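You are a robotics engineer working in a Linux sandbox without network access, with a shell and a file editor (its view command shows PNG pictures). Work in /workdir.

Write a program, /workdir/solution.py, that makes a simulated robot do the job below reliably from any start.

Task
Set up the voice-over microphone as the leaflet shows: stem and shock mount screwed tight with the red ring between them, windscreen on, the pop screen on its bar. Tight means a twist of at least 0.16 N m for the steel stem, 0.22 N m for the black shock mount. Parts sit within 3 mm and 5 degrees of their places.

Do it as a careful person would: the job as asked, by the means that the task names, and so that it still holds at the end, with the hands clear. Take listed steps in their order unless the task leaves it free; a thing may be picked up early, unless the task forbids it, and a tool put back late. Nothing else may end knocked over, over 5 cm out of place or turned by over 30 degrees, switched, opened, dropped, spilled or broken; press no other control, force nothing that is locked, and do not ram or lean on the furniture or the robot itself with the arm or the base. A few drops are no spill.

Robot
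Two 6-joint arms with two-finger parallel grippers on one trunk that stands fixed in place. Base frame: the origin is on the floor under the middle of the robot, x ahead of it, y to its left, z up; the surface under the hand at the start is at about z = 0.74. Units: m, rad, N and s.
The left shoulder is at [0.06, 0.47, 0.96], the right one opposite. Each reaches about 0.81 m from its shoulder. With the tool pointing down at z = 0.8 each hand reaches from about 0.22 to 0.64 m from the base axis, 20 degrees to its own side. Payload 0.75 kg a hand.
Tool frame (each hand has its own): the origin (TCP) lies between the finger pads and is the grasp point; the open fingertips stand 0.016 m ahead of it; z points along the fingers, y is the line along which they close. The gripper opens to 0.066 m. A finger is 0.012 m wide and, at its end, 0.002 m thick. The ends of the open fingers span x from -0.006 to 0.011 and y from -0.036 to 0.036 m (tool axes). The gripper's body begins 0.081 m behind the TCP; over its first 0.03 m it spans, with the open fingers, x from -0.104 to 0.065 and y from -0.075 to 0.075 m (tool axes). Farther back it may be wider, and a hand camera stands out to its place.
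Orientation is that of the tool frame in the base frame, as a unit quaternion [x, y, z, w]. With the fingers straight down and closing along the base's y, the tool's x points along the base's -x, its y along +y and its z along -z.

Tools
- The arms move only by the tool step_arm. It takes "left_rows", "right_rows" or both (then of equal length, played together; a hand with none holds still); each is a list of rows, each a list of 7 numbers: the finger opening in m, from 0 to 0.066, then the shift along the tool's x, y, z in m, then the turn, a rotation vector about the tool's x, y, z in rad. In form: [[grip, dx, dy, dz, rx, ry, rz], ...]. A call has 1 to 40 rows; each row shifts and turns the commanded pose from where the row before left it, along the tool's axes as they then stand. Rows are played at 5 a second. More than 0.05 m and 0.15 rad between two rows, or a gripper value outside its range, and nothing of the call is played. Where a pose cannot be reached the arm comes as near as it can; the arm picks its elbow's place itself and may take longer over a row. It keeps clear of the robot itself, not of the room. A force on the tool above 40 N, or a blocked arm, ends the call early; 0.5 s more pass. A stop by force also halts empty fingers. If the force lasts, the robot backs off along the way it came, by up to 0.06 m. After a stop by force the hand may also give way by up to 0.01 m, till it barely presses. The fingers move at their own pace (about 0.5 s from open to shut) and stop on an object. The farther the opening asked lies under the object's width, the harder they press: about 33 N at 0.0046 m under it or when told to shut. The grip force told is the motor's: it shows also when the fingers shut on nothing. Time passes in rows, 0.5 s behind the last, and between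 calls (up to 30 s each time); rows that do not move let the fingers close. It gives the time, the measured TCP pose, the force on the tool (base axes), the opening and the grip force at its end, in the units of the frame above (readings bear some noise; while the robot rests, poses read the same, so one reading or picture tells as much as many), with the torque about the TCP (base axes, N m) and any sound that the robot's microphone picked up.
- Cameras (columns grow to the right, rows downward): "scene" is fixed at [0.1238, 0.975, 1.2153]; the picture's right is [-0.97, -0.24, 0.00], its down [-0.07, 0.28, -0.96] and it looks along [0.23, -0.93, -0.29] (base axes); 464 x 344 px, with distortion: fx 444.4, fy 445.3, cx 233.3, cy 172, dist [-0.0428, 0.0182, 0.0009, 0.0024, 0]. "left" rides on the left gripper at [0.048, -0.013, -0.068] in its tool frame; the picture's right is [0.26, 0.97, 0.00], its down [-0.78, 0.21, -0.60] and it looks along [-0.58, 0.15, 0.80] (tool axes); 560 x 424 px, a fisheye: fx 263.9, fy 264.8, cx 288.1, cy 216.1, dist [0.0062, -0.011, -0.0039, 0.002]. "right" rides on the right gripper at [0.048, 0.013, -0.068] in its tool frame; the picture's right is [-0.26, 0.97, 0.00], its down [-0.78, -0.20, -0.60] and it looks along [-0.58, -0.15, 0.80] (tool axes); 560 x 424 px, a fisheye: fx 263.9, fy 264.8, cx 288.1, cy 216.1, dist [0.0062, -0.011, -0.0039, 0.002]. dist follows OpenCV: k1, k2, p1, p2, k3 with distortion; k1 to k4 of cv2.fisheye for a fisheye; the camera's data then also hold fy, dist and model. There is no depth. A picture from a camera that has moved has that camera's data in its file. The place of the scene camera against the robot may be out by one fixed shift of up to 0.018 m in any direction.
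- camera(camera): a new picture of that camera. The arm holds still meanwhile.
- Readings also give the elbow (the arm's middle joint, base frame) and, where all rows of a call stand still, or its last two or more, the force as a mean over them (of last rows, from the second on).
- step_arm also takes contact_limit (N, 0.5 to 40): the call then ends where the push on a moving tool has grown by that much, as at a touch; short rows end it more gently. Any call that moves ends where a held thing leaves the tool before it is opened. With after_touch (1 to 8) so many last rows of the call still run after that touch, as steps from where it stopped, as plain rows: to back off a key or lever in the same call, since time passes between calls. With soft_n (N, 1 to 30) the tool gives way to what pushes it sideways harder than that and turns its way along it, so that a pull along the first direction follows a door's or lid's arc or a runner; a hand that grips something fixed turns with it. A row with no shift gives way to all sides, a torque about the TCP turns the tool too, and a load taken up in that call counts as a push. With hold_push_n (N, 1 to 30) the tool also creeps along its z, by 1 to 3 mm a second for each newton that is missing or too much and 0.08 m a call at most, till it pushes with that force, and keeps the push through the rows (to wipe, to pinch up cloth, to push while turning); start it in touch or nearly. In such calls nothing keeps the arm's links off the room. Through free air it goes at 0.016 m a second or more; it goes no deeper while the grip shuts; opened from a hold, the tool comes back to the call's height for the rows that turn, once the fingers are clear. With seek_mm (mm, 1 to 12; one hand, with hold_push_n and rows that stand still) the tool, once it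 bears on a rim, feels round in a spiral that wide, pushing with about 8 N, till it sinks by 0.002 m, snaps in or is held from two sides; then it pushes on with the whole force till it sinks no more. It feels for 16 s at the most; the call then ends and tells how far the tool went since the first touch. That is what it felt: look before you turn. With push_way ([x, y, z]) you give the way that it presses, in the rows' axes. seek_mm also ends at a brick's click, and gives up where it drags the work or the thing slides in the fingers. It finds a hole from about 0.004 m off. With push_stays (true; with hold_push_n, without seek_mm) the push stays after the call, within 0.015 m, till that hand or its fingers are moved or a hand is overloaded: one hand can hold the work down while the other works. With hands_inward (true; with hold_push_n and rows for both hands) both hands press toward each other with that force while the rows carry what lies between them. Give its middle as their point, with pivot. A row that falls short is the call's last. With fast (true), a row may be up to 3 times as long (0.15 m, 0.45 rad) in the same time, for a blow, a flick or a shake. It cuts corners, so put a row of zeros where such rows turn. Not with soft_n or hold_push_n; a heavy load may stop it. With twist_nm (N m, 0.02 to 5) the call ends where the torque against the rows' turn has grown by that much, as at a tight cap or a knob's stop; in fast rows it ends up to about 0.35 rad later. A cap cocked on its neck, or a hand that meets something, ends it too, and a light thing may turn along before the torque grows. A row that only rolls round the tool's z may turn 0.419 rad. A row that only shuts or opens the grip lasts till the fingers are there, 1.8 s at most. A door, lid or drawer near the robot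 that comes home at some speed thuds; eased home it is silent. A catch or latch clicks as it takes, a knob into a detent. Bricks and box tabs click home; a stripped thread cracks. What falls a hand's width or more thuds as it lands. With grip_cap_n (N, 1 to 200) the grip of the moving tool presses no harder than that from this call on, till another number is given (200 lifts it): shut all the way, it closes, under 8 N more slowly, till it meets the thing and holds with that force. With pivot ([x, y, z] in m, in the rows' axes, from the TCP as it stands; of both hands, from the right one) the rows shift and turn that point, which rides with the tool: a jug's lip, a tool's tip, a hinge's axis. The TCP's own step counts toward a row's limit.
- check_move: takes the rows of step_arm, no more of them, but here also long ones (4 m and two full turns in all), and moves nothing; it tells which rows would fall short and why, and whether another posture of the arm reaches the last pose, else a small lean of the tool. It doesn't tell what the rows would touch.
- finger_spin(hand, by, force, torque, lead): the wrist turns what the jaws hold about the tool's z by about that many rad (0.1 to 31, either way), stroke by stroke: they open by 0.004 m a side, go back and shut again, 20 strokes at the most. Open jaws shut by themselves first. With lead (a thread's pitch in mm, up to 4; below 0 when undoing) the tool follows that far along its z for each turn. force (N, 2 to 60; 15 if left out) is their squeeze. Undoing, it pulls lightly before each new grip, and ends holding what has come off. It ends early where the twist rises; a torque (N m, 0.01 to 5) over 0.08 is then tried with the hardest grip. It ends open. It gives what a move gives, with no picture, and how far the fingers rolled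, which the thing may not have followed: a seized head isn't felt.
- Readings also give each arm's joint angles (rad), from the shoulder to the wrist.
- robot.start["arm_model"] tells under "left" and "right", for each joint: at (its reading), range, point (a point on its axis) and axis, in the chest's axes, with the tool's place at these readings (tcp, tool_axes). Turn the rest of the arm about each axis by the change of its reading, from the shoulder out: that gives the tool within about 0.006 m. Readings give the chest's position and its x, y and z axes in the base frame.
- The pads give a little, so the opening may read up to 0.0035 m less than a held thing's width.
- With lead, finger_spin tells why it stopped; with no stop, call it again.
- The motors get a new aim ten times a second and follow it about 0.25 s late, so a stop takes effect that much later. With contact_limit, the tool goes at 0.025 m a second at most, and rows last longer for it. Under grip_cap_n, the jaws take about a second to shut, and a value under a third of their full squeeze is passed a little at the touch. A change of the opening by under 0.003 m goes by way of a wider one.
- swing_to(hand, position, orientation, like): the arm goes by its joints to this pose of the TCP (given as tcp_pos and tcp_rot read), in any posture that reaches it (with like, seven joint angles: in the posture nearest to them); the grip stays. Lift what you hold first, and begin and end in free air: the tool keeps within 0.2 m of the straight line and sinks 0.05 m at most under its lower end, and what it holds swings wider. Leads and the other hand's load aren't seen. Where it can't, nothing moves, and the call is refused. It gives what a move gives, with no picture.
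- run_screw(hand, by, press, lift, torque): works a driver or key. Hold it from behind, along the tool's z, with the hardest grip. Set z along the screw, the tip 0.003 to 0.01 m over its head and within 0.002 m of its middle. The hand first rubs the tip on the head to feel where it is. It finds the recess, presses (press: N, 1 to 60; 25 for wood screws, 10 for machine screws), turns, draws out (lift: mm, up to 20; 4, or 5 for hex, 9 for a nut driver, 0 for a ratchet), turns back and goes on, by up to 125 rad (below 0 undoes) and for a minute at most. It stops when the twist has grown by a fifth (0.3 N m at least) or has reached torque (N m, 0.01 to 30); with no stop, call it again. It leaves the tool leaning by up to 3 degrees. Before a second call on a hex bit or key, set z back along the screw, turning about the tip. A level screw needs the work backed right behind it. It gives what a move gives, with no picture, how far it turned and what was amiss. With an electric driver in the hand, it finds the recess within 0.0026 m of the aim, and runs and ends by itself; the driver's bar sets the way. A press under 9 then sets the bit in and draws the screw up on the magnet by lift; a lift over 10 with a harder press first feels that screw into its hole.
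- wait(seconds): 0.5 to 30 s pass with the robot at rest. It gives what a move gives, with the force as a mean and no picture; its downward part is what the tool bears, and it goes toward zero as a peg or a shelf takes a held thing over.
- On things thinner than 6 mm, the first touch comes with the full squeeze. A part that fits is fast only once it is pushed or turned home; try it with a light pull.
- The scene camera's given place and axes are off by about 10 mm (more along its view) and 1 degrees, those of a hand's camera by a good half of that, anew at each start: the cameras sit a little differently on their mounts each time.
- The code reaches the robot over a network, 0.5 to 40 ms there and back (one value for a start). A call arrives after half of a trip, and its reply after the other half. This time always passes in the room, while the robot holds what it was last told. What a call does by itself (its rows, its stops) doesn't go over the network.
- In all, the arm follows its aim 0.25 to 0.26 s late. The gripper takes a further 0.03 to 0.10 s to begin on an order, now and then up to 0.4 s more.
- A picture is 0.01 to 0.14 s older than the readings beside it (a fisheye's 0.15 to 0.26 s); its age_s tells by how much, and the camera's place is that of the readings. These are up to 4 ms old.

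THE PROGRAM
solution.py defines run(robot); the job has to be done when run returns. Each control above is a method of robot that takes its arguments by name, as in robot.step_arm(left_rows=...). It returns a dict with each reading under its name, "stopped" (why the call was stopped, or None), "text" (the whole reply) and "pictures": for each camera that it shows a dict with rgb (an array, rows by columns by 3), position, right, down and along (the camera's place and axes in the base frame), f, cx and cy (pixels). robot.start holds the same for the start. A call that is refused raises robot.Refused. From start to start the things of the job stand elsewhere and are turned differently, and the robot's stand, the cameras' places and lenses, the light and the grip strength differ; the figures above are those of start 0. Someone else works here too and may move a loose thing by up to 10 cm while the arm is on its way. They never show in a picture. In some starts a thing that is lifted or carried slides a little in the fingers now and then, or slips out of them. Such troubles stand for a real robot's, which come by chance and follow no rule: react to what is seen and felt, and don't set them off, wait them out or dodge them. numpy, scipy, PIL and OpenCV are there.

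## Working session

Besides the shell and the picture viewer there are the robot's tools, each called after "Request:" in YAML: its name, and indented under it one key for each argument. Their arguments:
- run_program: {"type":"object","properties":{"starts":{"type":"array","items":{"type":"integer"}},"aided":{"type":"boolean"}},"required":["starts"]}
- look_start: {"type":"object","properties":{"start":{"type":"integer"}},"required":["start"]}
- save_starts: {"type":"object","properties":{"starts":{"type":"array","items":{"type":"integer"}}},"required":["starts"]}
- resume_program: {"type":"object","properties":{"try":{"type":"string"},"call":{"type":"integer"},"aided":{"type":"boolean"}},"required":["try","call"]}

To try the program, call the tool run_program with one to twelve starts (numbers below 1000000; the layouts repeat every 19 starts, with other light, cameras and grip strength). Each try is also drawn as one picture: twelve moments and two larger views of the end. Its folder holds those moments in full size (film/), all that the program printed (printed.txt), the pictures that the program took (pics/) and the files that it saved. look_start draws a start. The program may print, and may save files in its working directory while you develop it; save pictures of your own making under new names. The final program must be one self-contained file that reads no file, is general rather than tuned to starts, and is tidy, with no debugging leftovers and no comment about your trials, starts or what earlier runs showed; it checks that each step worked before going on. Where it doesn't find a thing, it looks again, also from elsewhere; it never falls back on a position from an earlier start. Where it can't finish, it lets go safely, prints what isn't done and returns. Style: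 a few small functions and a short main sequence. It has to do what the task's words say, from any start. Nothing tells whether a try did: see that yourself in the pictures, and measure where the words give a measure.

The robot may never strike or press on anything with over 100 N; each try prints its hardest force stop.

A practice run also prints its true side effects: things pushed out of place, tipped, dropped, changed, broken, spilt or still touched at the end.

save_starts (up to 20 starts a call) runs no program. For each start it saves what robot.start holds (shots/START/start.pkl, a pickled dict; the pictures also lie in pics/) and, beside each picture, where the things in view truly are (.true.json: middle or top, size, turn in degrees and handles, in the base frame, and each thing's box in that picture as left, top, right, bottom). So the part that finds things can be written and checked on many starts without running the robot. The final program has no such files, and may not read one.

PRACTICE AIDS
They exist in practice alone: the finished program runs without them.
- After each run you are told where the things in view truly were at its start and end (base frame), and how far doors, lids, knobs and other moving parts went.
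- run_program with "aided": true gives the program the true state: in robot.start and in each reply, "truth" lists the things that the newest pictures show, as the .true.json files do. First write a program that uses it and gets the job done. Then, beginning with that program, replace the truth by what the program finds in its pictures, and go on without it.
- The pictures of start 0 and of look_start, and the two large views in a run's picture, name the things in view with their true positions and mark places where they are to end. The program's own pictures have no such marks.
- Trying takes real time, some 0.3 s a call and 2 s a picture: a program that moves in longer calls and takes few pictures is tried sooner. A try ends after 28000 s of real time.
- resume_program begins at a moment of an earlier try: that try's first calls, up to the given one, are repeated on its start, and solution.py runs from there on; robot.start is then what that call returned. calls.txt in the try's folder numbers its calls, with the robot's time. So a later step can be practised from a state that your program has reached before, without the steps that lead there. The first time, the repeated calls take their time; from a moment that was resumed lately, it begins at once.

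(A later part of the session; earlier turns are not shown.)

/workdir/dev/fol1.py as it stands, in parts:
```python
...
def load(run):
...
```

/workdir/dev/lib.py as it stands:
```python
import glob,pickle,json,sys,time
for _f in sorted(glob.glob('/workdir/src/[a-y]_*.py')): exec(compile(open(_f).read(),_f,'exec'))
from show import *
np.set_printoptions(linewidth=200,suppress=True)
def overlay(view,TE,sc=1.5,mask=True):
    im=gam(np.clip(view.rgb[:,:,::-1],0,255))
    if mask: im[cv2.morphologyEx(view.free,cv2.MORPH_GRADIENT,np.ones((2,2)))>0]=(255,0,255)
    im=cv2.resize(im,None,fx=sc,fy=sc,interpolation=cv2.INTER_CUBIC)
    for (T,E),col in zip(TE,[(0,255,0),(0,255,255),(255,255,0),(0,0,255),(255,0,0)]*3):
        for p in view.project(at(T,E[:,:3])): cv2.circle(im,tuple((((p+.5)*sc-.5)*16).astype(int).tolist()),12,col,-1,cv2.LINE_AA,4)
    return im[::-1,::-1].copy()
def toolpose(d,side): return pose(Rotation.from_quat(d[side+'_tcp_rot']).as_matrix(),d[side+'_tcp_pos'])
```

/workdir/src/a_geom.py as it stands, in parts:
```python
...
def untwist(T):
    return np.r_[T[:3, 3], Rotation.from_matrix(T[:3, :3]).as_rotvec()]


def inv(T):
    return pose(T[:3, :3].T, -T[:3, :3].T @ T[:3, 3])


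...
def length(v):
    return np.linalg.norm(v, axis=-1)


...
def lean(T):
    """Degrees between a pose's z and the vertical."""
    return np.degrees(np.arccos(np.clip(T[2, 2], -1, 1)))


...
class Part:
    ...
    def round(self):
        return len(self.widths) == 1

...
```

```bash
cd /workdir/dev && cat > fol2.py <<'EOF'
from lib import *
import collections
R=pickle.load(open('fol1.pkl','rb'))
for c in R:
    for h in c['H']:
        h['e']=length((h['place']@c['mid'])[:3,3]*1e3-c['tc']); h['t']=abs(lean(h['place'])-c['tilt']); h['bad']=max(h['e']/3.5,h['t']/2.5)
        d=untwist(inv(c['F'])@h['place']@inv(c['g'])@c['F']); h['d']=length(d[:3]); h['a']=length(d[3:])
def seq(score,m):
    def f(c):
        b=None
        for h in c['H']:
            if not b or (h['share']>.6 and score(h)>score(b)+m): b=h
        return b
    return f
def mx(score): return lambda c: max(c['H'],key=score)
rules={'now':seq(lambda h:h['merit'],.07),'oracle':mx(lambda h:-h['bad'])}
for k in (15,30,60):
    for m in (.03,.05,.07): rules[f'shrink{k} {m}']=seq(lambda h,k=k:h['merit']*h['n']/(h['n']+k),m)
for c0 in (.6,.8,.9):
    for m in (5,8,12): rules[f'ev{c0} {m}']=seq(lambda h,c0=c0:(h['merit']-c0)*h['n'],m)
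for c0 in (.6,.8):
    for m in (.3,.5,.8): rules[f'z{c0} {m}']=seq(lambda h,c0=c0:(h['merit']-c0)*h['n']**.5,m)
if __name__=='__main__':
  for k,f in rules.items():
    s=''
    for fake in (0,1):
        B=[(c,f(c)) for c in R if c['fake']==fake]
        acc=[(c,h) for c,h in B if h['share']>=.67]
        s+=f" | rej {len(B)-len(acc):2d} bad {sum(h['bad']>1 for c,h in acc):2d} vbad {sum(h['bad']>2 for c,h in acc):2d} mean {np.mean([min(h['bad'],2) for c,h in acc]):.3f} "+','.join(f'{a}{b}' for a,b in collections.Counter(c['name'][:2] for c,h in acc if h['bad']>1).items()).ljust(24)
    print(k.ljust(14),s)
  for k in sys.argv[1:]:
    print(k)
    for c in R:
        h=rules[k](c); o=rules['oracle'](c)
        if h['bad']>1.2 or h['share']<.67: print(' ',c['run'],c['pic'],c['name'][:4],c['fake'],*[f"[{x['drop']*1e3:.0f}/{x['k']} s{x['share']:.2f} n{x['n']} m{x['merit']:.2f} e{x['e']:.1f} t{x['t']:.1f}]" for x in (h,o)])
EOF
python fol2.py now
```

```text
now             | rej  6 bad 44 vbad  7 mean 0.481 ba5,sh21,st14,ri2,po2    | rej  3 bad 56 vbad 14 mean 0.506 po6,ba8,wi1,st12,mi1,sh25,ri3
oracle          | rej 16 bad 27 vbad  2 mean 0.394 ba2,st5,ri2,sh17,po1     | rej 18 bad 27 vbad  4 mean 0.402 ba4,st3,ri3,sh16,po1    
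shrink15 0.03   | rej  5 bad 43 vbad  5 mean 0.472 ba5,sh21,st13,ri2,po2    | rej  2 bad 48 vbad 13 mean 0.494 ba8,st8,po3,mi1,sh25,ri3
shrink15 0.05   | rej  6 bad 40 vbad  4 mean 0.466 ba3,sh21,st12,ri2,po2    | rej  3 bad 51 vbad 13 mean 0.495 po6,ba8,wi1,mi1,sh24,st8,ri3
shrink15 0.07   | rej  6 bad 39 vbad  4 mean 0.464 ba3,sh21,st11,ri2,po2    | rej  3 bad 52 vbad 13 mean 0.500 po5,ba8,wi1,mi1,sh25,st9,ri3
shrink30 0.03   | rej  7 bad 41 vbad  4 mean 0.464 ba3,mi1,sh22,st11,ri2,po2 | rej  2 bad 49 vbad 14 mean 0.496 mi2,ba8,po3,sh26,st7,ri3
shrink30 0.05   | rej  6 bad 39 vbad  4 mean 0.460 ba3,sh21,st11,ri2,po2    | rej  4 bad 56 vbad 15 mean 0.505 po6,mi3,ba8,wi1,sh26,st9,ri3
shrink30 0.07   | rej  6 bad 39 vbad  4 mean 0.459 ba3,sh21,st11,ri2,po2    | rej  5 bad 53 vbad 12 mean 0.500 po6,mi2,ba7,wi1,sh25,st9,ri3
shrink60 0.03   | rej  9 bad 43 vbad  8 mean 0.470 ba3,mi5,sh22,st9,ri2,po2 | rej  4 bad 54 vbad 16 mean 0.500 po5,mi4,ba8,sh26,st8,ri3
shrink60 0.05   | rej  9 bad 42 vbad  8 mean 0.468 ba3,mi5,sh22,st8,ri2,po2 | rej  7 bad 55 vbad 15 mean 0.503 po5,mi4,ba7,wi1,sh27,st8,ri3
shrink60 0.07   | rej  9 bad 42 vbad  8 mean 0.466 ba3,mi4,sh22,st9,ri2,po2 | rej 10 bad 57 vbad 13 mean 0.506 po6,mi4,ba6,wi2,st10,sh26,ri3
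ev0.6 5         | rej 10 bad 46 vbad 11 mean 0.479 mi7,ba3,sh23,st10,ri2,po1 | rej  4 bad 51 vbad 19 mean 0.500 mi5,ba8,sh27,st6,ri3,po2
ev0.6 8         | rej  9 bad 45 vbad 12 mean 0.479 mi7,ba3,sh23,st9,ri2,po1 | rej  8 bad 57 vbad 18 mean 0.509 mi6,po6,ba6,wi1,sh27,st8,ri3
ev0.6 12        | rej  9 bad 45 vbad 10 mean 0.474 ba3,mi5,sh23,st10,ri2,po2 | rej  9 bad 57 vbad 16 mean 0.510 mi5,po5,ba5,wi1,sh27,st11,ri3
ev0.8 5         | rej  6 bad 41 vbad  6 mean 0.466 ba3,sh23,mi1,st11,ri2,po1 | rej  2 bad 51 vbad 17 mean 0.499 mi4,ba8,sh27,st7,ri3,po2
ev0.8 8         | rej  6 bad 41 vbad  5 mean 0.462 ba4,mi1,sh22,st10,ri2,po2 | rej  5 bad 57 vbad 16 mean 0.506 po6,mi4,ba7,wi1,sh27,st9,ri3
ev0.8 12        | rej  9 bad 39 vbad  4 mean 0.457 ba3,sh22,st10,ri2,po2    | rej  6 bad 58 vbad 16 mean 0.512 po5,mi4,ba7,wi1,sh27,st11,ri3
ev0.9 5         | rej  6 bad 40 vbad  4 mean 0.466 ba3,sh22,st12,ri2,po1    | rej  2 bad 50 vbad 15 mean 0.498 ba8,st8,po3,mi2,sh26,ri3
ev0.9 8         | rej  6 bad 41 vbad  4 mean 0.462 ba4,sh22,st11,ri2,po2    | rej  3 bad 53 vbad 12 mean 0.498 po6,ba7,wi1,mi1,sh26,st9,ri3
ev0.9 12        | rej  6 bad 40 vbad  4 mean 0.460 ba3,sh22,st11,ri2,po2    | rej  5 bad 55 vbad 14 mean 0.507 po5,mi3,ba7,wi1,sh26,st10,ri3
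z0.6 0.3        | rej  6 bad 42 vbad  4 mean 0.467 ba4,sh22,st13,ri2,po1    | rej  2 bad 49 vbad 15 mean 0.491 mi2,ba8,sh26,st7,ri3,po3
z0.6 0.5        | rej  6 bad 41 vbad  4 mean 0.465 ba3,sh22,st12,ri2,po2    | rej  2 bad 52 vbad 15 mean 0.497 po5,mi2,ba8,sh26,st8,ri3
z0.6 0.8        | rej  6 bad 39 vbad  4 mean 0.458 ba3,sh22,st10,ri2,po2    | rej  4 bad 54 vbad 13 mean 0.502 po6,ba8,wi1,mi1,sh26,st9,ri3
z0.8 0.3        | rej  5 bad 44 vbad  5 mean 0.476 ba5,sh22,st14,ri2,po1    | rej  2 bad 49 vbad 15 mean 0.493 ba8,st8,mi1,sh26,ri3,po3
z0.8 0.5        | rej  6 bad 42 vbad  4 mean 0.471 ba3,sh22,st13,ri2,po2    | rej  2 bad 53 vbad 14 mean 0.500 po5,ba8,st10,mi1,sh26,ri3
z0.8 0.8        | rej  6 bad 40 vbad  4 mean 0.465 ba3,sh22,st11,ri2,po2    | rej  3 bad 54 vbad 13 mean 0.503 po6,ba8,wi1,st10,mi1,sh25,ri3
now
  028_248 94 bar 0 [7/2 s0.92 n104 m1.31 e6.0 t0.2] [14/1 s0.90 n104 m1.31 e1.5 t0.1]
  028_253 99 pop  1 [0/0 s0.92 n159 m1.38 e2.9 t3.7] [7/2 s0.92 n160 m1.41 e2.4 t0.5]
  028_255 86 bar 1 [0/1 s0.73 n132 m1.07 e3.5 t3.9] [0/1 s0.73 n132 m1.07 e3.5 t3.9]
  028_259 92 bar 1 [0/2 s0.71 n83 m1.07 e7.1 t6.0] [7/2 s0.62 n103 m0.89 e3.8 t0.3]
  030_304 150 bar 0 [0/2 s0.84 n77 m1.13 e4.4 t0.2] [0/2 s0.84 n77 m1.13 e4.4 t0.2]
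  030_304 150 bar 1 [0/2 s0.79 n81 m1.06 e4.4 t0.6] [0/1 s0.68 n80 m0.93 e4.1 t0.2]
  030_304 160 pop  1 [0/0 s0.85 n127 m1.22 e1.9 t4.2] [7/2 s0.83 n132 m1.23 e1.5 t0.2]
  030_333 100 bar 1 [35/2 s0.83 n42 m1.11 e29.6 t0.8] [0/1 s0.60 n82 m0.81 e2.3 t0.1]
  031_304 73 micr 1 [0/1 s0.94 n65 m1.34 e12.2 t0.9] [14/2 s0.92 n63 m1.28 e1.3 t0.3]
  031_304 93 bar 1 [49/2 s0.83 n48 m1.12 e31.5 t0.3] [14/2 s0.52 n69 m0.69 e3.4 t3.0]
  031_333 105 bar 1 [28/2 s0.81 n64 m1.08 e30.3 t0.2] [7/1 s0.50 n74 m0.68 e3.2 t2.1]
  031_371 59 shoc 0 [0/0 s0.50 n198 m0.69 e1.2 t6.1] [0/1 s0.45 n171 m0.60 e5.6 t5.7]
  031_371 79 shoc 0 [7/1 s0.84 n300 m1.17 e3.3 t4.0] [0/1 s0.79 n195 m1.10 e0.7 t0.2]
  031_371 79 shoc 1 [7/2 s0.82 n297 m1.20 e4.6 t4.0] [0/1 s0.79 n195 m1.10 e0.7 t0.2]
  031_371 111 wind 1 [0/0 s0.66 n189 m0.97 e2.1 t1.3] [0/0 s0.66 n189 m0.97 e2.1 t1.3]
  032_300 30 stem 0 [14/2 s0.76 n62 m0.96 e7.4 t1.9] [0/1 s0.42 n104 m0.53 e5.5 t1.2]
  032_300 30 stem 1 [28/2 s0.72 n64 m0.91 e13.5 t11.0] [0/2 s0.40 n104 m0.50 e5.6 t0.3]
  032_300 46 stem 0 [21/2 s0.87 n77 m1.22 e8.5 t5.5] [0/1 s0.81 n112 m1.14 e0.8 t0.2]
  032_300 46 stem 1 [21/2 s0.85 n60 m1.14 e4.7 t2.0] [21/2 s0.85 n60 m1.14 e4.7 t2.0]
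  032_300 48 stem 0 [7/2 s0.73 n124 m1.14 e3.6 t4.5] [0/2 s0.70 n127 m1.01 e5.0 t4.0]
  032_300 50 stem 1 [0/2 s0.92 n106 m1.40 e4.4 t0.2] [0/0 s0.82 n80 m1.11 e2.0 t1.1]
  032_300 58 stem 0 [7/2 s0.96 n79 m1.50 e4.9 t1.1] [0/0 s0.92 n98 m1.35 e4.7 t1.0]
  032_300 58 stem 1 [7/2 s0.99 n77 m1.48 e4.8 t1.3] [0/0 s0.98 n98 m1.38 e4.6 t0.6]
  032_300 60 stem 0 [0/2 s0.80 n124 m1.24 e5.2 t0.8] [0/2 s0.80 n124 m1.24 e5.2 t0.8]
  032_300 60 stem 1 [0/1 s0.88 n120 m1.24 e2.8 t3.4] [0/2 s0.86 n123 m1.28 e2.6 t2.5]
  032_300 62 stem 0 [0/0 s0.88 n128 m1.36 e5.2 t0.0] [14/2 s0.80 n90 m1.15 e1.4 t0.5]
  032_300 62 stem 1 [0/2 s0.87 n128 m1.35 e5.3 t0.2] [21/2 s0.91 n124 m1.30 e2.0 t1.5]
  032_300 64 stem 0 [0/0 s0.83 n127 m1.29 e5.4 t0.3] [0/2 s0.82 n125 m1.27 e3.5 t0.3]
  032_300 66 stem 0 [0/1 s0.94 n80 m1.45 e4.9 t0.1] [0/2 s0.87 n82 m1.39 e4.7 t0.1]
  032_300 66 stem 1 [0/1 s0.91 n80 m1.43 e4.6 t0.1] [21/2 s0.86 n69 m1.25 e4.3 t1.1]
  032_300 70 stem 1 [28/2 s0.94 n72 m1.40 e4.3 t0.5] [7/1 s0.77 n122 m1.14 e2.4 t0.0]
  032_300 95 stem 1 [0/2 s0.70 n111 m0.98 e3.6 t5.0] [21/2 s0.75 n111 m1.00 e2.4 t0.2]
  032_300 113 stem 0 [7/2 s0.81 n64 m1.15 e0.8 t3.5] [0/0 s0.73 n113 m1.02 e2.3 t0.3]
  032_300 113 stem 1 [7/1 s0.81 n64 m1.08 e0.8 t3.6] [7/2 s0.81 n63 m1.13 e2.3 t0.6]
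  032_300 138 ring 0 [0/0 s0.95 n115 m1.51 e4.2 t0.3] [0/0 s0.95 n115 m1.51 e4.2 t0.3]
  032_300 138 ring 1 [0/1 s0.95 n115 m1.51 e4.2 t0.4] [0/0 s0.95 n117 m1.41 e4.2 t1.1]
  032_300 154 shoc 0 [14/2 s0.93 n165 m1.36 e9.2 t1.3] [0/0 s0.79 n191 m0.94 e8.9 t2.3]
  032_300 154 shoc 1 [28/2 s0.92 n165 m1.35 e9.2 t1.3] [14/0 s0.83 n193 m1.08 e9.0 t1.9]
  032_300 156 shoc 0 [0/1 s0.68 n266 m0.95 e24.1 t1.1] [7/0 s0.25 n289 m0.34 e22.5 t9.5]
  032_300 156 shoc 1 [0/2 s0.68 n267 m0.98 e24.1 t1.0] [7/1 s0.41 n246 m0.55 e20.3 t1.8]
  032_300 158 shoc 0 [0/0 s0.66 n252 m0.98 e23.8 t0.0] [0/1 s0.67 n252 m0.99 e23.8 t0.1]
  032_300 158 shoc 1 [14/1 s0.67 n252 m0.99 e23.8 t0.1] [0/2 s0.48 n208 m0.66 e23.2 t7.1]
  032_300 169 shoc 0 [0/0 s0.88 n128 m1.30 e5.8 t0.1] [0/2 s0.86 n128 m1.28 e5.2 t0.1]
  032_300 169 shoc 1 [14/1 s0.86 n126 m1.24 e5.2 t0.1] [14/1 s0.86 n126 m1.24 e5.2 t0.1]
  032_300 179 shoc 1 [0/1 s0.85 n198 m1.15 e7.7 t10.5] [0/0 s0.20 n259 m0.29 e3.7 t9.8]
  032_300 181 shoc 1 [0/1 s0.82 n197 m1.10 e7.4 t12.6] [0/2 s0.68 n69 m0.92 e4.4 t5.9]
  032_307 82 shoc 0 [14/2 s0.80 n265 m1.10 e6.5 t0.6] [7/0 s0.51 n316 m0.64 e5.8 t1.3]
  032_307 82 shoc 1 [7/2 s0.77 n299 m1.05 e6.4 t0.7] [14/0 s0.77 n298 m1.00 e6.1 t1.3]
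  032_371 103 shoc 0 [0/1 s0.67 n285 m0.93 e5.9 t4.4] [7/1 s0.68 n290 m0.93 e5.8 t4.3]
  032_371 103 shoc 1 [0/0 s0.67 n285 m0.92 e6.3 t4.1] [14/2 s0.69 n291 m0.94 e5.5 t4.2]
  032_371 105 shoc 0 [0/2 s0.66 n262 m0.86 e10.8 t10.6] [7/1 s0.53 n332 m0.70 e10.2 t3.8]
  032_371 126 shoc 0 [0/0 s0.65 n389 m0.92 e3.4 t4.2] [7/0 s0.39 n394 m0.52 e2.4 t3.3]
  032_371 126 shoc 1 [0/1 s0.65 n389 m0.93 e3.3 t4.1] [0/0 s0.58 n387 m0.79 e3.0 t2.7]
  032_371 139 shoc 0 [0/0 s0.50 n269 m0.68 e4.8 t9.5] [0/2 s0.51 n359 m0.68 e8.4 t1.5]
  032_371 161 shoc 0 [0/0 s0.93 n223 m1.40 e4.5 t0.5] [0/1 s0.92 n225 m1.42 e4.5 t0.4]
  032_371 161 shoc 1 [0/0 s0.94 n224 m1.43 e4.5 t0.4] [7/1 s0.93 n224 m1.42 e4.5 t0.4]
  032_371 173 shoc 0 [0/0 s0.95 n227 m1.38 e5.3 t0.1] [0/0 s0.95 n227 m1.38 e5.3 t0.1]
  032_371 173 shoc 1 [0/1 s0.94 n228 m1.39 e5.3 t0.1] [0/0 s0.66 n214 m0.91 e5.3 t2.9]
  032_371 175 shoc 0 [0/0 s0.92 n212 m1.34 e4.3 t0.3] [14/2 s0.70 n194 m0.96 e4.0 t2.7]
  032_371 175 shoc 1 [0/1 s0.91 n212 m1.37 e4.4 t0.1] [0/0 s0.91 n214 m1.29 e3.9 t0.4]
  032_371 179 shoc 0 [0/0 s0.90 n203 m1.37 e6.0 t0.1] [0/1 s0.90 n203 m1.38 e6.0 t0.1]
  032_371 179 shoc 1 [0/2 s0.90 n203 m1.37 e6.0 t0.1] [7/1 s0.66 n181 m0.94 e5.3 t0.9]
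  032_371 181 shoc 0 [0/0 s0.93 n187 m1.42 e4.6 t0.1] [0/0 s0.93 n187 m1.42 e4.6 t0.1]
  032_371 181 shoc 1 [0/2 s0.93 n187 m1.43 e4.7 t0.2] [0/2 s0.93 n187 m1.43 e4.7 t0.2]
  032_371 183 shoc 0 [0/1 s0.92 n180 m1.44 e5.6 t0.3] [0/0 s0.91 n181 m1.33 e5.5 t0.1]
  032_371 183 shoc 1 [0/1 s0.92 n182 m1.41 e5.6 t0.3] [0/1 s0.92 n182 m1.41 e5.6 t0.3]
  032_371 185 shoc 0 [0/0 s0.92 n179 m1.45 e5.3 t0.3] [0/1 s0.92 n179 m1.46 e5.2 t0.2]
  032_371 185 shoc 1 [0/0 s0.92 n180 m1.40 e5.2 t0.2] [0/0 s0.92 n180 m1.40 e5.2 t0.2]
  033_311 42 ring 1 [0/1 s0.76 n100 m1.11 e3.3 t24.7] [0/0 s0.67 n91 m0.95 e2.1 t19.9]
  033_312 18 stem 1 [7/2 s0.62 n56 m0.83 e4.4 t6.0] [0/1 s0.59 n105 m0.85 e0.7 t1.0]
  033_316 103 pop  1 [0/0 s0.87 n157 m1.31 e4.4 t3.1] [7/1 s0.88 n156 m1.31 e3.8 t0.8]
  033_316 105 pop  1 [7/2 s0.90 n151 m1.35 e2.7 t3.3] [0/2 s0.90 n154 m1.32 e2.6 t0.1]
  033_317 101 pop  1 [0/2 s0.93 n155 m1.32 e4.7 t0.4] [7/0 s0.85 n158 m1.23 e3.3 t0.5]
  035_405 103 bar 0 [14/2 s0.91 n58 m1.30 e6.7 t13.5] [0/1 s0.87 n107 m1.22 e1.2 t0.2]
  035_405 105 bar 0 [0/1 s0.78 n124 m1.17 e9.5 t5.2] [7/2 s0.69 n146 m1.02 e7.4 t3.1]
  035_405 105 bar 1 [0/1 s0.77 n125 m1.15 e9.5 t5.2] [0/2 s0.68 n146 m1.01 e7.4 t3.1]
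  035_405 109 bar 0 [14/2 s0.89 n45 m1.23 e7.8 t11.2] [7/2 s0.79 n107 m1.12 e0.8 t0.1]
  035_405 111 bar 0 [0/2 s0.66 n148 m0.99 e4.5 t2.4] [0/2 s0.66 n148 m0.99 e4.5 t2.4]
  035_405 111 bar 1 [0/2 s0.74 n127 m1.15 e9.9 t7.5] [14/2 s0.70 n152 m1.02 e4.6 t2.4]
```

```bash
cd /workdir/dev && cat > fol3.py <<'EOF'
from fol2 import *
def rel(c0,m,lam=0,cap=None):
    def f(c):
        b=None
        for h in c['H']:
            if not b: b=h; continue
            n=max(h['n'],b['n'],1)
            w=lambda x:(x['merit']-c0)*x['n']/n
            if cap=='one': gain=(h['merit']-c0)*min(h['n']/max(b['n'],1),1)-(b['merit']-c0)
            elif cap=='pow': gain=h['merit']*min(h['n']/max(b['n'],1),1)**c0-b['merit']
            elif cap=='gate': gain=h['merit']-b['merit'] if h['n']>c0*b['n'] else -1
            else: gain=w(h)-w(b)
            if h['share']>.6 and gain>m+lam*(h['drop']-b['drop']): b=h
        return b
    return f
rules={'now':rules['now'],'oracle':rules['oracle'],'shrink15 .05':rules['shrink15 0.05'],'shrink15 .07':rules['shrink15 0.07']}
for c0 in(.6,.8):
  for m in (.05,.07):
    for lam in (0,2): rules[f'one {c0} {m} {lam}']=rel(c0,m,lam,'one')
for c0 in(.25,.5):
  for m in (.05,.07):
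    for lam in (0,2): rules[f'pow {c0} {m} {lam}']=rel(c0,m,lam,'pow')
for c0 in(.6,.7,.8):
  for m in (.05,.07): rules[f'gate {c0} {m}']=rel(c0,m,0,'gate')
N=[c for c in R if not c['run'].startswith('032') or c['name']=='stem']
for k,f in rules.items():
    s=''
    for fake in (0,1):
        B=[(c,f(c)) for c in N if c['fake']==fake]
        acc=[(c,h) for c,h in B if h['share']>=.67]
        s+=f" | rej {len(B)-len(acc):2d} bad {sum(h['bad']>1 for c,h in acc):2d} vbad {sum(h['bad']>2 for c,h in acc):2d} mean {np.mean([min(h['bad'],2) for c,h in acc]):.3f} "+','.join(f'{a}{b}' for a,b in collections.Counter(c['name'][:2] for c,h in acc if h['bad']>1).items()).ljust(24)
    if len(sys.argv)<2: print(k.ljust(16),s)
for k in sys.argv[1:]:
    print(k)
    for c in N:
        h=rules[k](c); o=rules['oracle'](c); w=rules['now'](c)
        if h['bad']>1.5 or h['share']<.67 or (h is not w and abs(h['bad']-w['bad'])>.4): print(' ',c['run'],c['pic'],c['name'][:4],c['fake'],*[f"[{x['drop']*1e3:.0f}/{x['k']} s{x['share']:.2f} n{x['n']} m{x['merit']:.2f} e{x['e']:.1f} t{x['t']:.1f}]" for x in (h,w,o)])
print('real slides', [(c['run'],c['name'][:4],round((c['g']@c['mid'])[2,3]*1e3-c['tc'][2])) for c in N if not c['fake'] and (c['g']@c['mid'])[2,3]*1e3-c['tc'][2]>4])
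EOF
python fol3.py
```

```text
now               | rej  2 bad 22 vbad  5 mean 0.429 ba5,sh1,st14,po2         | rej  2 bad 30 vbad  9 mean 0.451 po6,ba8,wi1,st12,mi1,sh1,ri1
oracle            | rej  9 bad  8 vbad  1 mean 0.345 ba2,st5,po1              | rej 10 bad  9 vbad  2 mean 0.356 ba4,st3,ri1,po1         
shrink15 .05      | rej  2 bad 18 vbad  2 mean 0.413 ba3,sh1,st12,po2         | rej  2 bad 26 vbad  8 mean 0.438 po6,ba8,wi1,mi1,sh1,st8,ri1
shrink15 .07      | rej  2 bad 17 vbad  2 mean 0.411 ba3,sh1,st11,po2         | rej  2 bad 26 vbad  8 mean 0.444 po5,ba8,wi1,mi1,sh1,st9,ri1
one 0.6 0.05 0    | rej  4 bad 16 vbad  2 mean 0.401 ba3,sh1,st10,po2         | rej  3 bad 27 vbad  8 mean 0.436 po6,mi2,ba8,wi1,sh1,st8,ri1
one 0.6 0.05 2    | rej  4 bad 16 vbad  2 mean 0.401 ba3,sh1,st10,po2         | rej  4 bad 26 vbad  7 mean 0.434 po5,mi2,ba7,wi1,sh1,st9,ri1
one 0.6 0.07 0    | rej  4 bad 15 vbad  2 mean 0.400 ba3,sh1,st9,po2          | rej  4 bad 27 vbad  8 mean 0.440 po5,mi2,ba8,wi1,sh1,st9,ri1
one 0.6 0.07 2    | rej  4 bad 15 vbad  2 mean 0.401 ba3,sh1,st9,po2          | rej  5 bad 27 vbad  7 mean 0.440 po5,mi2,ba7,wi1,sh1,st10,ri1
one 0.8 0.05 0    | rej  2 bad 17 vbad  2 mean 0.403 ba3,sh1,st11,po2         | rej  2 bad 26 vbad  8 mean 0.433 po6,ba8,wi1,mi1,sh1,st8,ri1
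one 0.8 0.05 2    | rej  2 bad 17 vbad  2 mean 0.404 ba3,sh1,st11,po2         | rej  2 bad 26 vbad  7 mean 0.434 po5,ba8,wi1,mi1,sh1,st9,ri1
one 0.8 0.07 0    | rej  2 bad 16 vbad  2 mean 0.403 ba3,sh1,st10,po2         | rej  3 bad 26 vbad  7 mean 0.437 po5,ba8,wi1,mi1,sh1,st9,ri1
one 0.8 0.07 2    | rej  2 bad 16 vbad  2 mean 0.402 ba3,sh1,st10,po2         | rej  3 bad 26 vbad  7 mean 0.438 po5,ba8,wi1,mi1,sh1,st9,ri1
pow 0.25 0.05 0   | rej  2 bad 18 vbad  2 mean 0.408 ba3,sh1,st12,po2         | rej  2 bad 26 vbad  8 mean 0.436 po6,ba8,wi1,mi1,sh1,st8,ri1
pow 0.25 0.05 2   | rej  2 bad 17 vbad  2 mean 0.406 ba3,sh1,st11,po2         | rej  2 bad 27 vbad  7 mean 0.436 po6,ba8,wi1,mi1,sh1,st9,ri1
pow 0.25 0.07 0   | rej  2 bad 16 vbad  2 mean 0.402 ba3,sh1,st10,po2         | rej  3 bad 26 vbad  7 mean 0.439 po5,ba8,wi1,mi1,sh1,st9,ri1
pow 0.25 0.07 2   | rej  2 bad 16 vbad  2 mean 0.403 ba3,sh1,st10,po2         | rej  4 bad 25 vbad  6 mean 0.436 po5,ba7,wi1,mi1,sh1,st9,ri1
pow 0.5 0.05 0    | rej  4 bad 16 vbad  2 mean 0.401 ba3,sh1,st10,po2         | rej  4 bad 26 vbad  8 mean 0.434 po6,mi2,ba8,wi1,sh1,st7,ri1
pow 0.5 0.05 2    | rej  4 bad 16 vbad  2 mean 0.401 ba3,sh1,st10,po2         | rej  5 bad 25 vbad  7 mean 0.432 po5,mi2,ba7,wi1,sh1,st8,ri1
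pow 0.5 0.07 0    | rej  4 bad 15 vbad  2 mean 0.400 ba3,sh1,st9,po2          | rej  7 bad 24 vbad  6 mean 0.433 po5,mi2,ba6,wi1,sh1,st8,ri1
pow 0.5 0.07 2    | rej  4 bad 15 vbad  2 mean 0.400 ba3,sh1,st9,po2          | rej  7 bad 24 vbad  6 mean 0.434 po5,mi2,ba6,wi1,sh1,st8,ri1
gate 0.6 0.05     | rej  4 bad 18 vbad  3 mean 0.405 ba5,sh1,st10,po2         | rej  3 bad 25 vbad  9 mean 0.433 po5,ba8,wi1,mi1,sh1,st8,ri1
gate 0.6 0.07     | rej  5 bad 15 vbad  2 mean 0.400 ba3,sh1,st9,po2          | rej  4 bad 27 vbad  8 mean 0.439 po6,ba8,wi1,mi1,sh1,st9,ri1
gate 0.7 0.05     | rej  4 bad 17 vbad  2 mean 0.401 ba5,sh1,st9,po2          | rej  6 bad 23 vbad  7 mean 0.427 po5,ba8,wi1,mi1,sh1,st6,ri1
gate 0.7 0.07     | rej  5 bad 14 vbad  1 mean 0.397 ba3,sh1,st8,po2          | rej  7 bad 25 vbad  7 mean 0.434 po6,ba8,wi1,mi1,sh1,st7,ri1
gate 0.8 0.05     | rej  5 bad 16 vbad  1 mean 0.399 ba4,sh1,st9,po2          | rej  8 bad 26 vbad  9 mean 0.435 po5,mi4,ba8,wi1,sh1,st6,ri1
gate 0.8 0.07     | rej  5 bad 14 vbad  1 mean 0.398 ba3,sh1,st8,po2          | rej  9 bad 28 vbad  9 mean 0.441 po6,mi4,ba8,wi1,sh1,st7,ri1
real slides [('028_248', 'bar', 20), ('028_250', 'micr', 4), ('028_258', 'pop ', 14), ('030_300', 'shoc', 5), ('030_300', 'pop ', 4), ('031_371', 'pop ', 7), ('033_310', 'micr', 22), ('033_312', 'pop ', 11), ('033_313', 'bar', 31), ('035_405', 'micr', 17), ('035_411', 'pop ', 6)]
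```

```bash
cd /workdir/dev && python fol3.py "one 0.8 0.05 0" "shrink15 .05" | cut -c1-170; grep -h "bar over\|bar fed\|bar lifted\|FAILED" ../runs/028_start248/dbg.txt ../runs/033_start313/dbg.txt | cut -c1-190
```

```text
one 0.8 0.05 0
  028_248 94 bar 0 [7/2 s0.92 n104 m1.31 e6.0 t0.2] [7/2 s0.92 n104 m1.31 e6.0 t0.2] [14/1 s0.90 n104 m1.31 e1.5 t0.1]
  028_252 18 stem 0 [7/2 s0.96 n70 m1.34 e0.7 t1.6] [7/1 s0.91 n69 m1.28 e0.4 t0.4] [7/1 s0.91 n69 m1.28 e0.4 t0.4]
  028_253 18 stem 0 [0/0 s0.79 n121 m1.15 e0.6 t0.4] [7/2 s0.90 n68 m1.31 e0.8 t2.0] [0/0 s0.79 n121 m1.15 e0.6 t0.4]
  028_253 18 stem 1 [0/0 s0.82 n120 m1.17 e0.3 t0.6] [7/2 s0.90 n68 m1.31 e0.8 t2.0] [0/1 s0.79 n121 m1.14 e0.6 t0.5]
  028_255 18 stem 0 [0/2 s0.70 n107 m0.96 e1.1 t0.7] [7/2 s0.74 n58 m1.06 e3.4 t0.5] [0/0 s0.60 n106 m0.87 e0.4 t0.7]
  028_255 18 stem 1 [7/2 s0.70 n106 m0.96 e1.1 t0.7] [21/2 s0.77 n56 m1.09 e3.4 t0.5] [7/2 s0.70 n106 m0.96 e1.1 t0.7]
  028_255 86 bar 1 [0/1 s0.73 n132 m1.07 e3.5 t3.9] [0/1 s0.73 n132 m1.07 e3.5 t3.9] [0/1 s0.73 n132 m1.07 e3.5 t3.9]
  028_256 20 stem 0 [0/0 s0.76 n123 m1.10 e0.9 t0.4] [7/1 s0.96 n71 m1.34 e1.0 t1.7] [0/0 s0.76 n123 m1.10 e0.9 t0.4]
  028_258 78 wind 0 [0/2 s0.93 n192 m1.47 e0.7 t1.5] [0/0 s0.92 n191 m1.41 e0.5 t0.4] [0/0 s0.92 n191 m1.41 e0.5 t0.4]
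  028_259 92 bar 1 [0/2 s0.71 n83 m1.07 e7.1 t6.0] [0/2 s0.71 n83 m1.07 e7.1 t6.0] [7/2 s0.62 n103 m0.89 e3.8 t0.3]
  030_300 18 stem 0 [0/0 s0.69 n109 m0.93 e0.3 t0.6] [7/1 s0.75 n59 m1.00 e1.1 t2.0] [0/0 s0.69 n109 m0.93 e0.3 t0.6]
  030_300 18 stem 1 [14/1 s0.69 n109 m0.92 e0.4 t0.8] [21/2 s0.78 n60 m1.06 e0.6 t2.9] [14/1 s0.69 n109 m0.92 e0.4 t0.8]
  030_304 160 pop  1 [0/0 s0.85 n127 m1.22 e1.9 t4.2] [0/0 s0.85 n127 m1.22 e1.9 t4.2] [7/2 s0.83 n132 m1.23 e1.5 t0.2]
  030_333 18 stem 0 [0/0 s0.75 n126 m1.03 e0.8 t0.1] [7/1 s0.88 n72 m1.21 e2.8 t0.5] [0/0 s0.75 n126 m1.03 e0.8 t0.1]
  030_333 18 stem 1 [0/1 s0.76 n127 m1.05 e0.9 t0.2] [7/2 s0.89 n72 m1.25 e2.9 t0.6] [0/2 s0.75 n127 m1.04 e0.9 t0.2]
  030_333 100 bar 1 [7/1 s0.72 n81 m0.98 e5.1 t0.1] [35/2 s0.83 n42 m1.11 e29.6 t0.8] [0/1 s0.60 n82 m0.81 e2.3 t0.1]
  031_304 73 micr 1 [0/1 s0.94 n65 m1.34 e12.2 t0.9] [0/1 s0.94 n65 m1.34 e12.2 t0.9] [14/2 s0.92 n63 m1.28 e1.3 t0.3]
  031_304 93 bar 1 [49/2 s0.83 n48 m1.12 e31.5 t0.3] [49/2 s0.83 n48 m1.12 e31.5 t0.3] [14/2 s0.52 n69 m0.69 e3.4 t3.0]
  031_333 18 stem 0 [0/0 s0.71 n127 m1.00 e0.7 t0.1] [7/1 s0.83 n72 m1.17 e3.0 t0.7] [0/0 s0.71 n127 m1.00 e0.7 t0.1]
  031_333 95 wind 1 [14/2 s0.77 n149 m1.23 e0.4 t0.2] [0/2 s0.77 n146 m1.18 e2.0 t1.3] [14/2 s0.77 n149 m1.23 e0.4 t0.2]
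  031_333 105 bar 1 [28/2 s0.81 n64 m1.08 e30.3 t0.2] [28/2 s0.81 n64 m1.08 e30.3 t0.2] [7/1 s0.50 n74 m0.68 e3.2 t2.1]
  031_371 59 shoc 0 [0/0 s0.50 n198 m0.69 e1.2 t6.1] [0/0 s0.50 n198 m0.69 e1.2 t6.1] [0/1 s0.45 n171 m0.60 e5.6 t5.7]
  031_371 79 shoc 0 [7/1 s0.84 n300 m1.17 e3.3 t4.0] [7/1 s0.84 n300 m1.17 e3.3 t4.0] [0/1 s0.79 n195 m1.10 e0.7 t0.2]
  031_371 79 shoc 1 [7/2 s0.82 n297 m1.20 e4.6 t4.0] [7/2 s0.82 n297 m1.20 e4.6 t4.0] [0/1 s0.79 n195 m1.10 e0.7 t0.2]
  031_371 111 wind 1 [0/0 s0.66 n189 m0.97 e2.1 t1.3] [0/0 s0.66 n189 m0.97 e2.1 t1.3] [0/0 s0.66 n189 m0.97 e2.1 t1.3]
  032_300 30 stem 0 [14/2 s0.76 n62 m0.96 e7.4 t1.9] [14/2 s0.76 n62 m0.96 e7.4 t1.9] [0/1 s0.42 n104 m0.53 e5.5 t1.2]
  032_300 30 stem 1 [28/2 s0.72 n64 m0.91 e13.5 t11.0] [28/2 s0.72 n64 m0.91 e13.5 t11.0] [0/2 s0.40 n104 m0.50 e5.6 t0.3]
  032_300 46 stem 0 [0/0 s0.81 n112 m1.13 e0.8 t0.3] [21/2 s0.87 n77 m1.22 e8.5 t5.5] [0/1 s0.81 n112 m1.14 e0.8 t0.2]
  032_300 48 stem 0 [7/2 s0.73 n124 m1.14 e3.6 t4.5] [7/2 s0.73 n124 m1.14 e3.6 t4.5] [0/2 s0.70 n127 m1.01 e5.0 t4.0]
  032_300 62 stem 1 [0/2 s0.87 n128 m1.35 e5.3 t0.2] [0/2 s0.87 n128 m1.35 e5.3 t0.2] [21/2 s0.91 n124 m1.30 e2.0 t1.5]
  032_300 64 stem 0 [0/0 s0.83 n127 m1.29 e5.4 t0.3] [0/0 s0.83 n127 m1.29 e5.4 t0.3] [0/2 s0.82 n125 m1.27 e3.5 t0.3]
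  032_300 95 stem 1 [14/2 s0.76 n111 m1.04 e2.8 t0.5] [0/2 s0.70 n111 m0.98 e3.6 t5.0] [21/2 s0.75 n111 m1.00 e2.4 t0.2]
  032_300 113 stem 0 [0/0 s0.73 n113 m1.02 e2.3 t0.3] [7/2 s0.81 n64 m1.15 e0.8 t3.5] [0/0 s0.73 n113 m1.02 e2.3 t0.3]
  032_300 113 stem 1 [0/1 s0.74 n114 m0.99 e2.6 t0.3] [7/1 s0.81 n64 m1.08 e0.8 t3.6] [7/2 s0.81 n63 m1.13 e2.3 t0.6]
  033_311 42 ring 1 [0/1 s0.76 n100 m1.11 e3.3 t24.7] [0/1 s0.76 n100 m1.11 e3.3 t24.7] [0/0 s0.67 n91 m0.95 e2.1 t19.9]
  033_312 18 stem 1 [7/2 s0.62 n56 m0.83 e4.4 t6.0] [7/2 s0.62 n56 m0.83 e4.4 t6.0] [0/1 s0.59 n105 m0.85 e0.7 t1.0]
  033_313 18 stem 0 [0/0 s0.70 n125 m1.03 e0.7 t0.2] [7/1 s0.86 n71 m1.24 e0.6 t1.7] [0/0 s0.70 n125 m1.03 e0.7 t0.2]
  033_313 99 wind 1 [0/2 s0.75 n151 m1.18 e0.6 t0.4] [0/0 s0.74 n151 m1.12 e0.6 t1.4] [14/2 s0.75 n151 m1.17 e0.6 t0.4]
  033_315 18 stem 0 [0/0 s0.72 n110 m1.02 e0.4 t0.9] [14/2 s0.82 n61 m1.18 e1.1 t2.9] [0/0 s0.72 n110 m1.02 e0.4 t0.9]
  033_315 18 stem 1 [0/1 s0.71 n109 m1.02 e0.6 t1.1] [7/1 s0.78 n64 m1.09 e3.8 t0.3] [0/1 s0.71 n109 m1.02 e0.6 t1.1]
  033_318 19 stem 0 [0/0 s0.71 n126 m1.02 e0.3 t0.3] [7/1 s0.91 n74 m1.24 e4.0 t1.1] [0/0 s0.71 n126 m1.02 e0.3 t0.3]
  033_318 141 pop  1 [21/0 s0.92 n135 m1.39 e0.8 t1.9] [7/2 s0.86 n136 m1.33 e0.8 t0.2] [14/1 s0.86 n136 m1.32 e0.7 t0.4]
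  035_405 103 bar 0 [0/1 s0.87 n107 m1.22 e1.2 t0.2] [14/2 s0.91 n58 m1.30 e6.7 t13.5] [0/1 s0.87 n107 m1.22 e1.2 t0.2]
  035_405 105 bar 0 [0/1 s0.78 n124 m1.17 e9.5 t5.2] [0/1 s0.78 n124 m1.17 e9.5 t5.2] [7/2 s0.69 n146 m1.02 e7.4 t3.1]
  035_405 105 bar 1 [0/1 s0.77 n125 m1.15 e9.5 t5.2] [0/1 s0.77 n125 m1.15 e9.5 t5.2] [0/2 s0.68 n146 m1.01 e7.4 t3.1]
  035_405 109 bar 0 [7/1 s0.84 n106 m1.14 e1.2 t0.1] [14/2 s0.89 n45 m1.23 e7.8 t11.2] [7/2 s0.79 n107 m1.12 e0.8 t0.1]
  035_405 111 bar 0 [0/2 s0.66 n148 m0.99 e4.5 t2.4] [0/2 s0.66 n148 m0.99 e4.5 t2.4] [0/2 s0.66 n148 m0.99 e4.5 t2.4]
  035_405 111 bar 1 [0/2 s0.74 n127 m1.15 e9.9 t7.5] [0/2 s0.74 n127 m1.15 e9.9 t7.5] [14/2 s0.70 n152 m1.02 e4.6 t2.4]
shrink15 .05
  028_248 94 bar 0 [7/2 s0.92 n104 m1.31 e6.0 t0.2] [7/2 s0.92 n104 m1.31 e6.0 t0.2] [14/1 s0.90 n104 m1.31 e1.5 t0.1]
  028_252 18 stem 0 [7/2 s0.96 n70 m1.34 e0.7 t1.6] [7/1 s0.91 n69 m1.28 e0.4 t0.4] [7/1 s0.91 n69 m1.28 e0.4 t0.4]
  028_253 18 stem 0 [0/0 s0.79 n121 m1.15 e0.6 t0.4] [7/2 s0.90 n68 m1.31 e0.8 t2.0] [0/0 s0.79 n121 m1.15 e0.6 t0.4]
  028_253 18 stem 1 [0/0 s0.82 n120 m1.17 e0.3 t0.6] [7/2 s0.90 n68 m1.31 e0.8 t2.0] [0/1 s0.79 n121 m1.14 e0.6 t0.5]
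  028_255 18 stem 0 [0/2 s0.70 n107 m0.96 e1.1 t0.7] [7/2 s0.74 n58 m1.06 e3.4 t0.5] [0/0 s0.60 n106 m0.87 e0.4 t0.7]
  028_255 18 stem 1 [7/2 s0.70 n106 m0.96 e1.1 t0.7] [21/2 s0.77 n56 m1.09 e3.4 t0.5] [7/2 s0.70 n106 m0.96 e1.1 t0.7]
  028_255 86 bar 1 [0/1 s0.73 n132 m1.07 e3.5 t3.9] [0/1 s0.73 n132 m1.07 e3.5 t3.9] [0/1 s0.73 n132 m1.07 e3.5 t3.9]
  028_258 78 wind 0 [0/2 s0.93 n192 m1.47 e0.7 t1.5] [0/0 s0.92 n191 m1.41 e0.5 t0.4] [0/0 s0.92 n191 m1.41 e0.5 t0.4]
  028_259 92 bar 1 [0/2 s0.71 n83 m1.07 e7.1 t6.0] [0/2 s0.71 n83 m1.07 e7.1 t6.0] [7/2 s0.62 n103 m0.89 e3.8 t0.3]
  030_300 18 stem 0 [0/0 s0.69 n109 m0.93 e0.3 t0.6] [7/1 s0.75 n59 m1.00 e1.1 t2.0] [0/0 s0.69 n109 m0.93 e0.3 t0.6]
  030_300 18 stem 1 [14/1 s0.69 n109 m0.92 e0.4 t0.8] [21/2 s0.78 n60 m1.06 e0.6 t2.9] [14/1 s0.69 n109 m0.92 e0.4 t0.8]
  030_304 160 pop  1 [0/0 s0.85 n127 m1.22 e1.9 t4.2] [0/0 s0.85 n127 m1.22 e1.9 t4.2] [7/2 s0.83 n132 m1.23 e1.5 t0.2]
  030_333 100 bar 1 [7/1 s0.72 n81 m0.98 e5.1 t0.1] [35/2 s0.83 n42 m1.11 e29.6 t0.8] [0/1 s0.60 n82 m0.81 e2.3 t0.1]
  031_304 73 micr 1 [0/1 s0.94 n65 m1.34 e12.2 t0.9] [0/1 s0.94 n65 m1.34 e12.2 t0.9] [14/2 s0.92 n63 m1.28 e1.3 t0.3]
  031_304 93 bar 1 [49/2 s0.83 n48 m1.12 e31.5 t0.3] [49/2 s0.83 n48 m1.12 e31.5 t0.3] [14/2 s0.52 n69 m0.69 e3.4 t3.0]
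  031_333 105 bar 1 [28/2 s0.81 n64 m1.08 e30.3 t0.2] [28/2 s0.81 n64 m1.08 e30.3 t0.2] [7/1 s0.50 n74 m0.68 e3.2 t2.1]
  031_371 59 shoc 0 [0/0 s0.50 n198 m0.69 e1.2 t6.1] [0/0 s0.50 n198 m0.69 e1.2 t6.1] [0/1 s0.45 n171 m0.60 e5.6 t5.7]
  031_371 79 shoc 0 [7/1 s0.84 n300 m1.17 e3.3 t4.0] [7/1 s0.84 n300 m1.17 e3.3 t4.0] [0/1 s0.79 n195 m1.10 e0.7 t0.2]
  031_371 79 shoc 1 [7/2 s0.82 n297 m1.20 e4.6 t4.0] [7/2 s0.82 n297 m1.20 e4.6 t4.0] [0/1 s0.79 n195 m1.10 e0.7 t0.2]
  031_371 111 wind 1 [0/0 s0.66 n189 m0.97 e2.1 t1.3] [0/0 s0.66 n189 m0.97 e2.1 t1.3] [0/0 s0.66 n189 m0.97 e2.1 t1.3]
  032_300 30 stem 0 [14/2 s0.76 n62 m0.96 e7.4 t1.9] [14/2 s0.76 n62 m0.96 e7.4 t1.9] [0/1 s0.42 n104 m0.53 e5.5 t1.2]
  032_300 30 stem 1 [28/2 s0.72 n64 m0.91 e13.5 t11.0] [28/2 s0.72 n64 m0.91 e13.5 t11.0] [0/2 s0.40 n104 m0.50 e5.6 t0.3]
  032_300 46 stem 0 [0/0 s0.81 n112 m1.13 e0.8 t0.3] [21/2 s0.87 n77 m1.22 e8.5 t5.5] [0/1 s0.81 n112 m1.14 e0.8 t0.2]
  032_300 48 stem 0 [7/2 s0.73 n124 m1.14 e3.6 t4.5] [7/2 s0.73 n124 m1.14 e3.6 t4.5] [0/2 s0.70 n127 m1.01 e5.0 t4.0]
  032_300 62 stem 1 [0/2 s0.87 n128 m1.35 e5.3 t0.2] [0/2 s0.87 n128 m1.35 e5.3 t0.2] [21/2 s0.91 n124 m1.30 e2.0 t1.5]
  032_300 64 stem 0 [0/0 s0.83 n127 m1.29 e5.4 t0.3] [0/0 s0.83 n127 m1.29 e5.4 t0.3] [0/2 s0.82 n125 m1.27 e3.5 t0.3]
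  032_300 95 stem 1 [14/2 s0.76 n111 m1.04 e2.8 t0.5] [0/2 s0.70 n111 m0.98 e3.6 t5.0] [21/2 s0.75 n111 m1.00 e2.4 t0.2]
  032_300 113 stem 0 [0/0 s0.73 n113 m1.02 e2.3 t0.3] [7/2 s0.81 n64 m1.15 e0.8 t3.5] [0/0 s0.73 n113 m1.02 e2.3 t0.3]
  032_300 113 stem 1 [0/1 s0.74 n114 m0.99 e2.6 t0.3] [7/1 s0.81 n64 m1.08 e0.8 t3.6] [7/2 s0.81 n63 m1.13 e2.3 t0.6]
  033_311 42 ring 1 [0/1 s0.76 n100 m1.11 e3.3 t24.7] [0/1 s0.76 n100 m1.11 e3.3 t24.7] [0/0 s0.67 n91 m0.95 e2.1 t19.9]
  033_312 18 stem 1 [7/2 s0.62 n56 m0.83 e4.4 t6.0] [7/2 s0.62 n56 m0.83 e4.4 t6.0] [0/1 s0.59 n105 m0.85 e0.7 t1.0]
  033_313 99 wind 1 [0/2 s0.75 n151 m1.18 e0.6 t0.4] [0/0 s0.74 n151 m1.12 e0.6 t1.4] [14/2 s0.75 n151 m1.17 e0.6 t0.4]
  033_315 18 stem 0 [0/0 s0.72 n110 m1.02 e0.4 t0.9] [14/2 s0.82 n61 m1.18 e1.1 t2.9] [0/0 s0.72 n110 m1.02 e0.4 t0.9]
  033_315 18 stem 1 [0/1 s0.71 n109 m1.02 e0.6 t1.1] [7/1 s0.78 n64 m1.09 e3.8 t0.3] [0/1 s0.71 n109 m1.02 e0.6 t1.1]
  033_318 141 pop  1 [21/0 s0.92 n135 m1.39 e0.8 t1.9] [7/2 s0.86 n136 m1.33 e0.8 t0.2] [14/1 s0.86 n136 m1.32 e0.7 t0.4]
  035_405 103 bar 0 [0/1 s0.87 n107 m1.22 e1.2 t0.2] [14/2 s0.91 n58 m1.30 e6.7 t13.5] [0/1 s0.87 n107 m1.22 e1.2 t0.2]
  035_405 105 bar 0 [0/1 s0.78 n124 m1.17 e9.5 t5.2] [0/1 s0.78 n124 m1.17 e9.5 t5.2] [7/2 s0.69 n146 m1.02 e7.4 t3.1]
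  035_405 105 bar 1 [0/1 s0.77 n125 m1.15 e9.5 t5.2] [0/1 s0.77 n125 m1.15 e9.5 t5.2] [0/2 s0.68 n146 m1.01 e7.4 t3.1]
  035_405 109 bar 0 [7/1 s0.84 n106 m1.14 e1.2 t0.1] [14/2 s0.89 n45 m1.23 e7.8 t11.2] [7/2 s0.79 n107 m1.12 e0.8 t0.1]
  035_405 111 bar 0 [0/2 s0.66 n148 m0.99 e4.5 t2.4] [0/2 s0.66 n148 m0.99 e4.5 t2.4] [0/2 s0.66 n148 m0.99 e4.5 t2.4]
  035_405 111 bar 1 [0/2 s0.74 n127 m1.15 e9.9 t7.5] [0/2 s0.74 n127 m1.15 e9.9 t7.5] [14/2 s0.70 n152 m1.02 e4.6 t2.4]
real slides [('028_248', 'bar', 20), ('028_250', 'micr', 4), ('028_258', 'pop ', 14), ('030_300', 'shoc', 5), ('030_300', 'pop ', 4), ('031_371', 'pop ', 7), ('033_310', 
[644 p74 759s] FAILED the windscreen is no longer where it was
[720 p92 869s] bar lifted [ -75.44 -110.01   39.07    0.03   -0.12   -3.8 ] F [0.4, 0.5, -7.4] [0.24, 0.04, 0.22] w 0.0129 0.4 [([-72, -113], -86.0, 0, [19, 169])] ('hold', [54.2, 0.4, 73.2,
[726 p94 878s] bar over [-43.45  -3.7   27.25  -0.75  -0.38  -0.18] F [-2.8, -6.0, 1.0] [-0.06, -0.05, -0.06] w 0.0108 33.0 [([-44, -4], -90.0, 1, [33, 183])] ('hold', [70.4, -0.3, 93.4, 0.0
[741 p96 894s] bar fed [-42.31   0.02   3.55  -0.04   0.91   0.45] F [-0.7, 2.1, 6.3] [-0.32, 0.16, -0.16] w 0.0108 32.9 [([-42, -1], -89.0, 0, [6, 156])] ('hold', [69.0, -0.1, 90.0, 0.1, -1
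[796 p108 963s] FAILED the pop screen is not seen on its seat
[320 p38 387s] FAILED the ring is no longer where it was
[743 p106 923s] bar lifted [ -71.15 -109.99   48.93   -0.22    0.14    0.29] F [1.2, 0.9, -6.9] [0.19, -0.03, 0.23] w 0.011 33.2 [([-71, -107], -90.0, 1, [49, 199])] ('hold', [56.1, -1.6, 73
[749 p108 932s] bar over [-42.28   2.22  34.53  -0.81  -3.62  -0.23] F [-5.0, -9.5, 0.5] [0.08, -0.11, 0.08] w 0.0109 33.3 [([-47, 4], -89.0, 4, [34, 184])] ('hold', [72.4, -1.1, 100.0, 0.4,
[767 p110 953s] bar over [-42.96   6.1   61.01  -3.19   5.48  -0.07] F [-0.2, -0.7, -5.1] [0.14, -0.19, 0.09] w 0.0109 33.5 [([-35, 11], -89.0, 6, [60, 210])] ('hold', [75.3, -0.8, 97.8, 0.4
[784 p112 971s] bar over [-42.59   1.1   54.46  -3.37   5.1   -0.07] F [1.8, 2.1, -5.6] [0.16, -0.16, 0.14] w 0.0109 32.8 [([-35, 6], -90.0, 6, [54, 204])] ('hold', [77.2, -0.3, 96.0, 0.6, -
[803 p114 991s] bar fed [-40.72   0.57   6.19  -0.21   0.14   0.53] F [-1.3, -2.4, 8.8] [-0.34, 0.21, -0.16] w 0.0109 33.0 [([-40, 0], -89.0, 1, [6, 156])] ('hold', [78.8, -1.4, 94.7, 0.4, -
```

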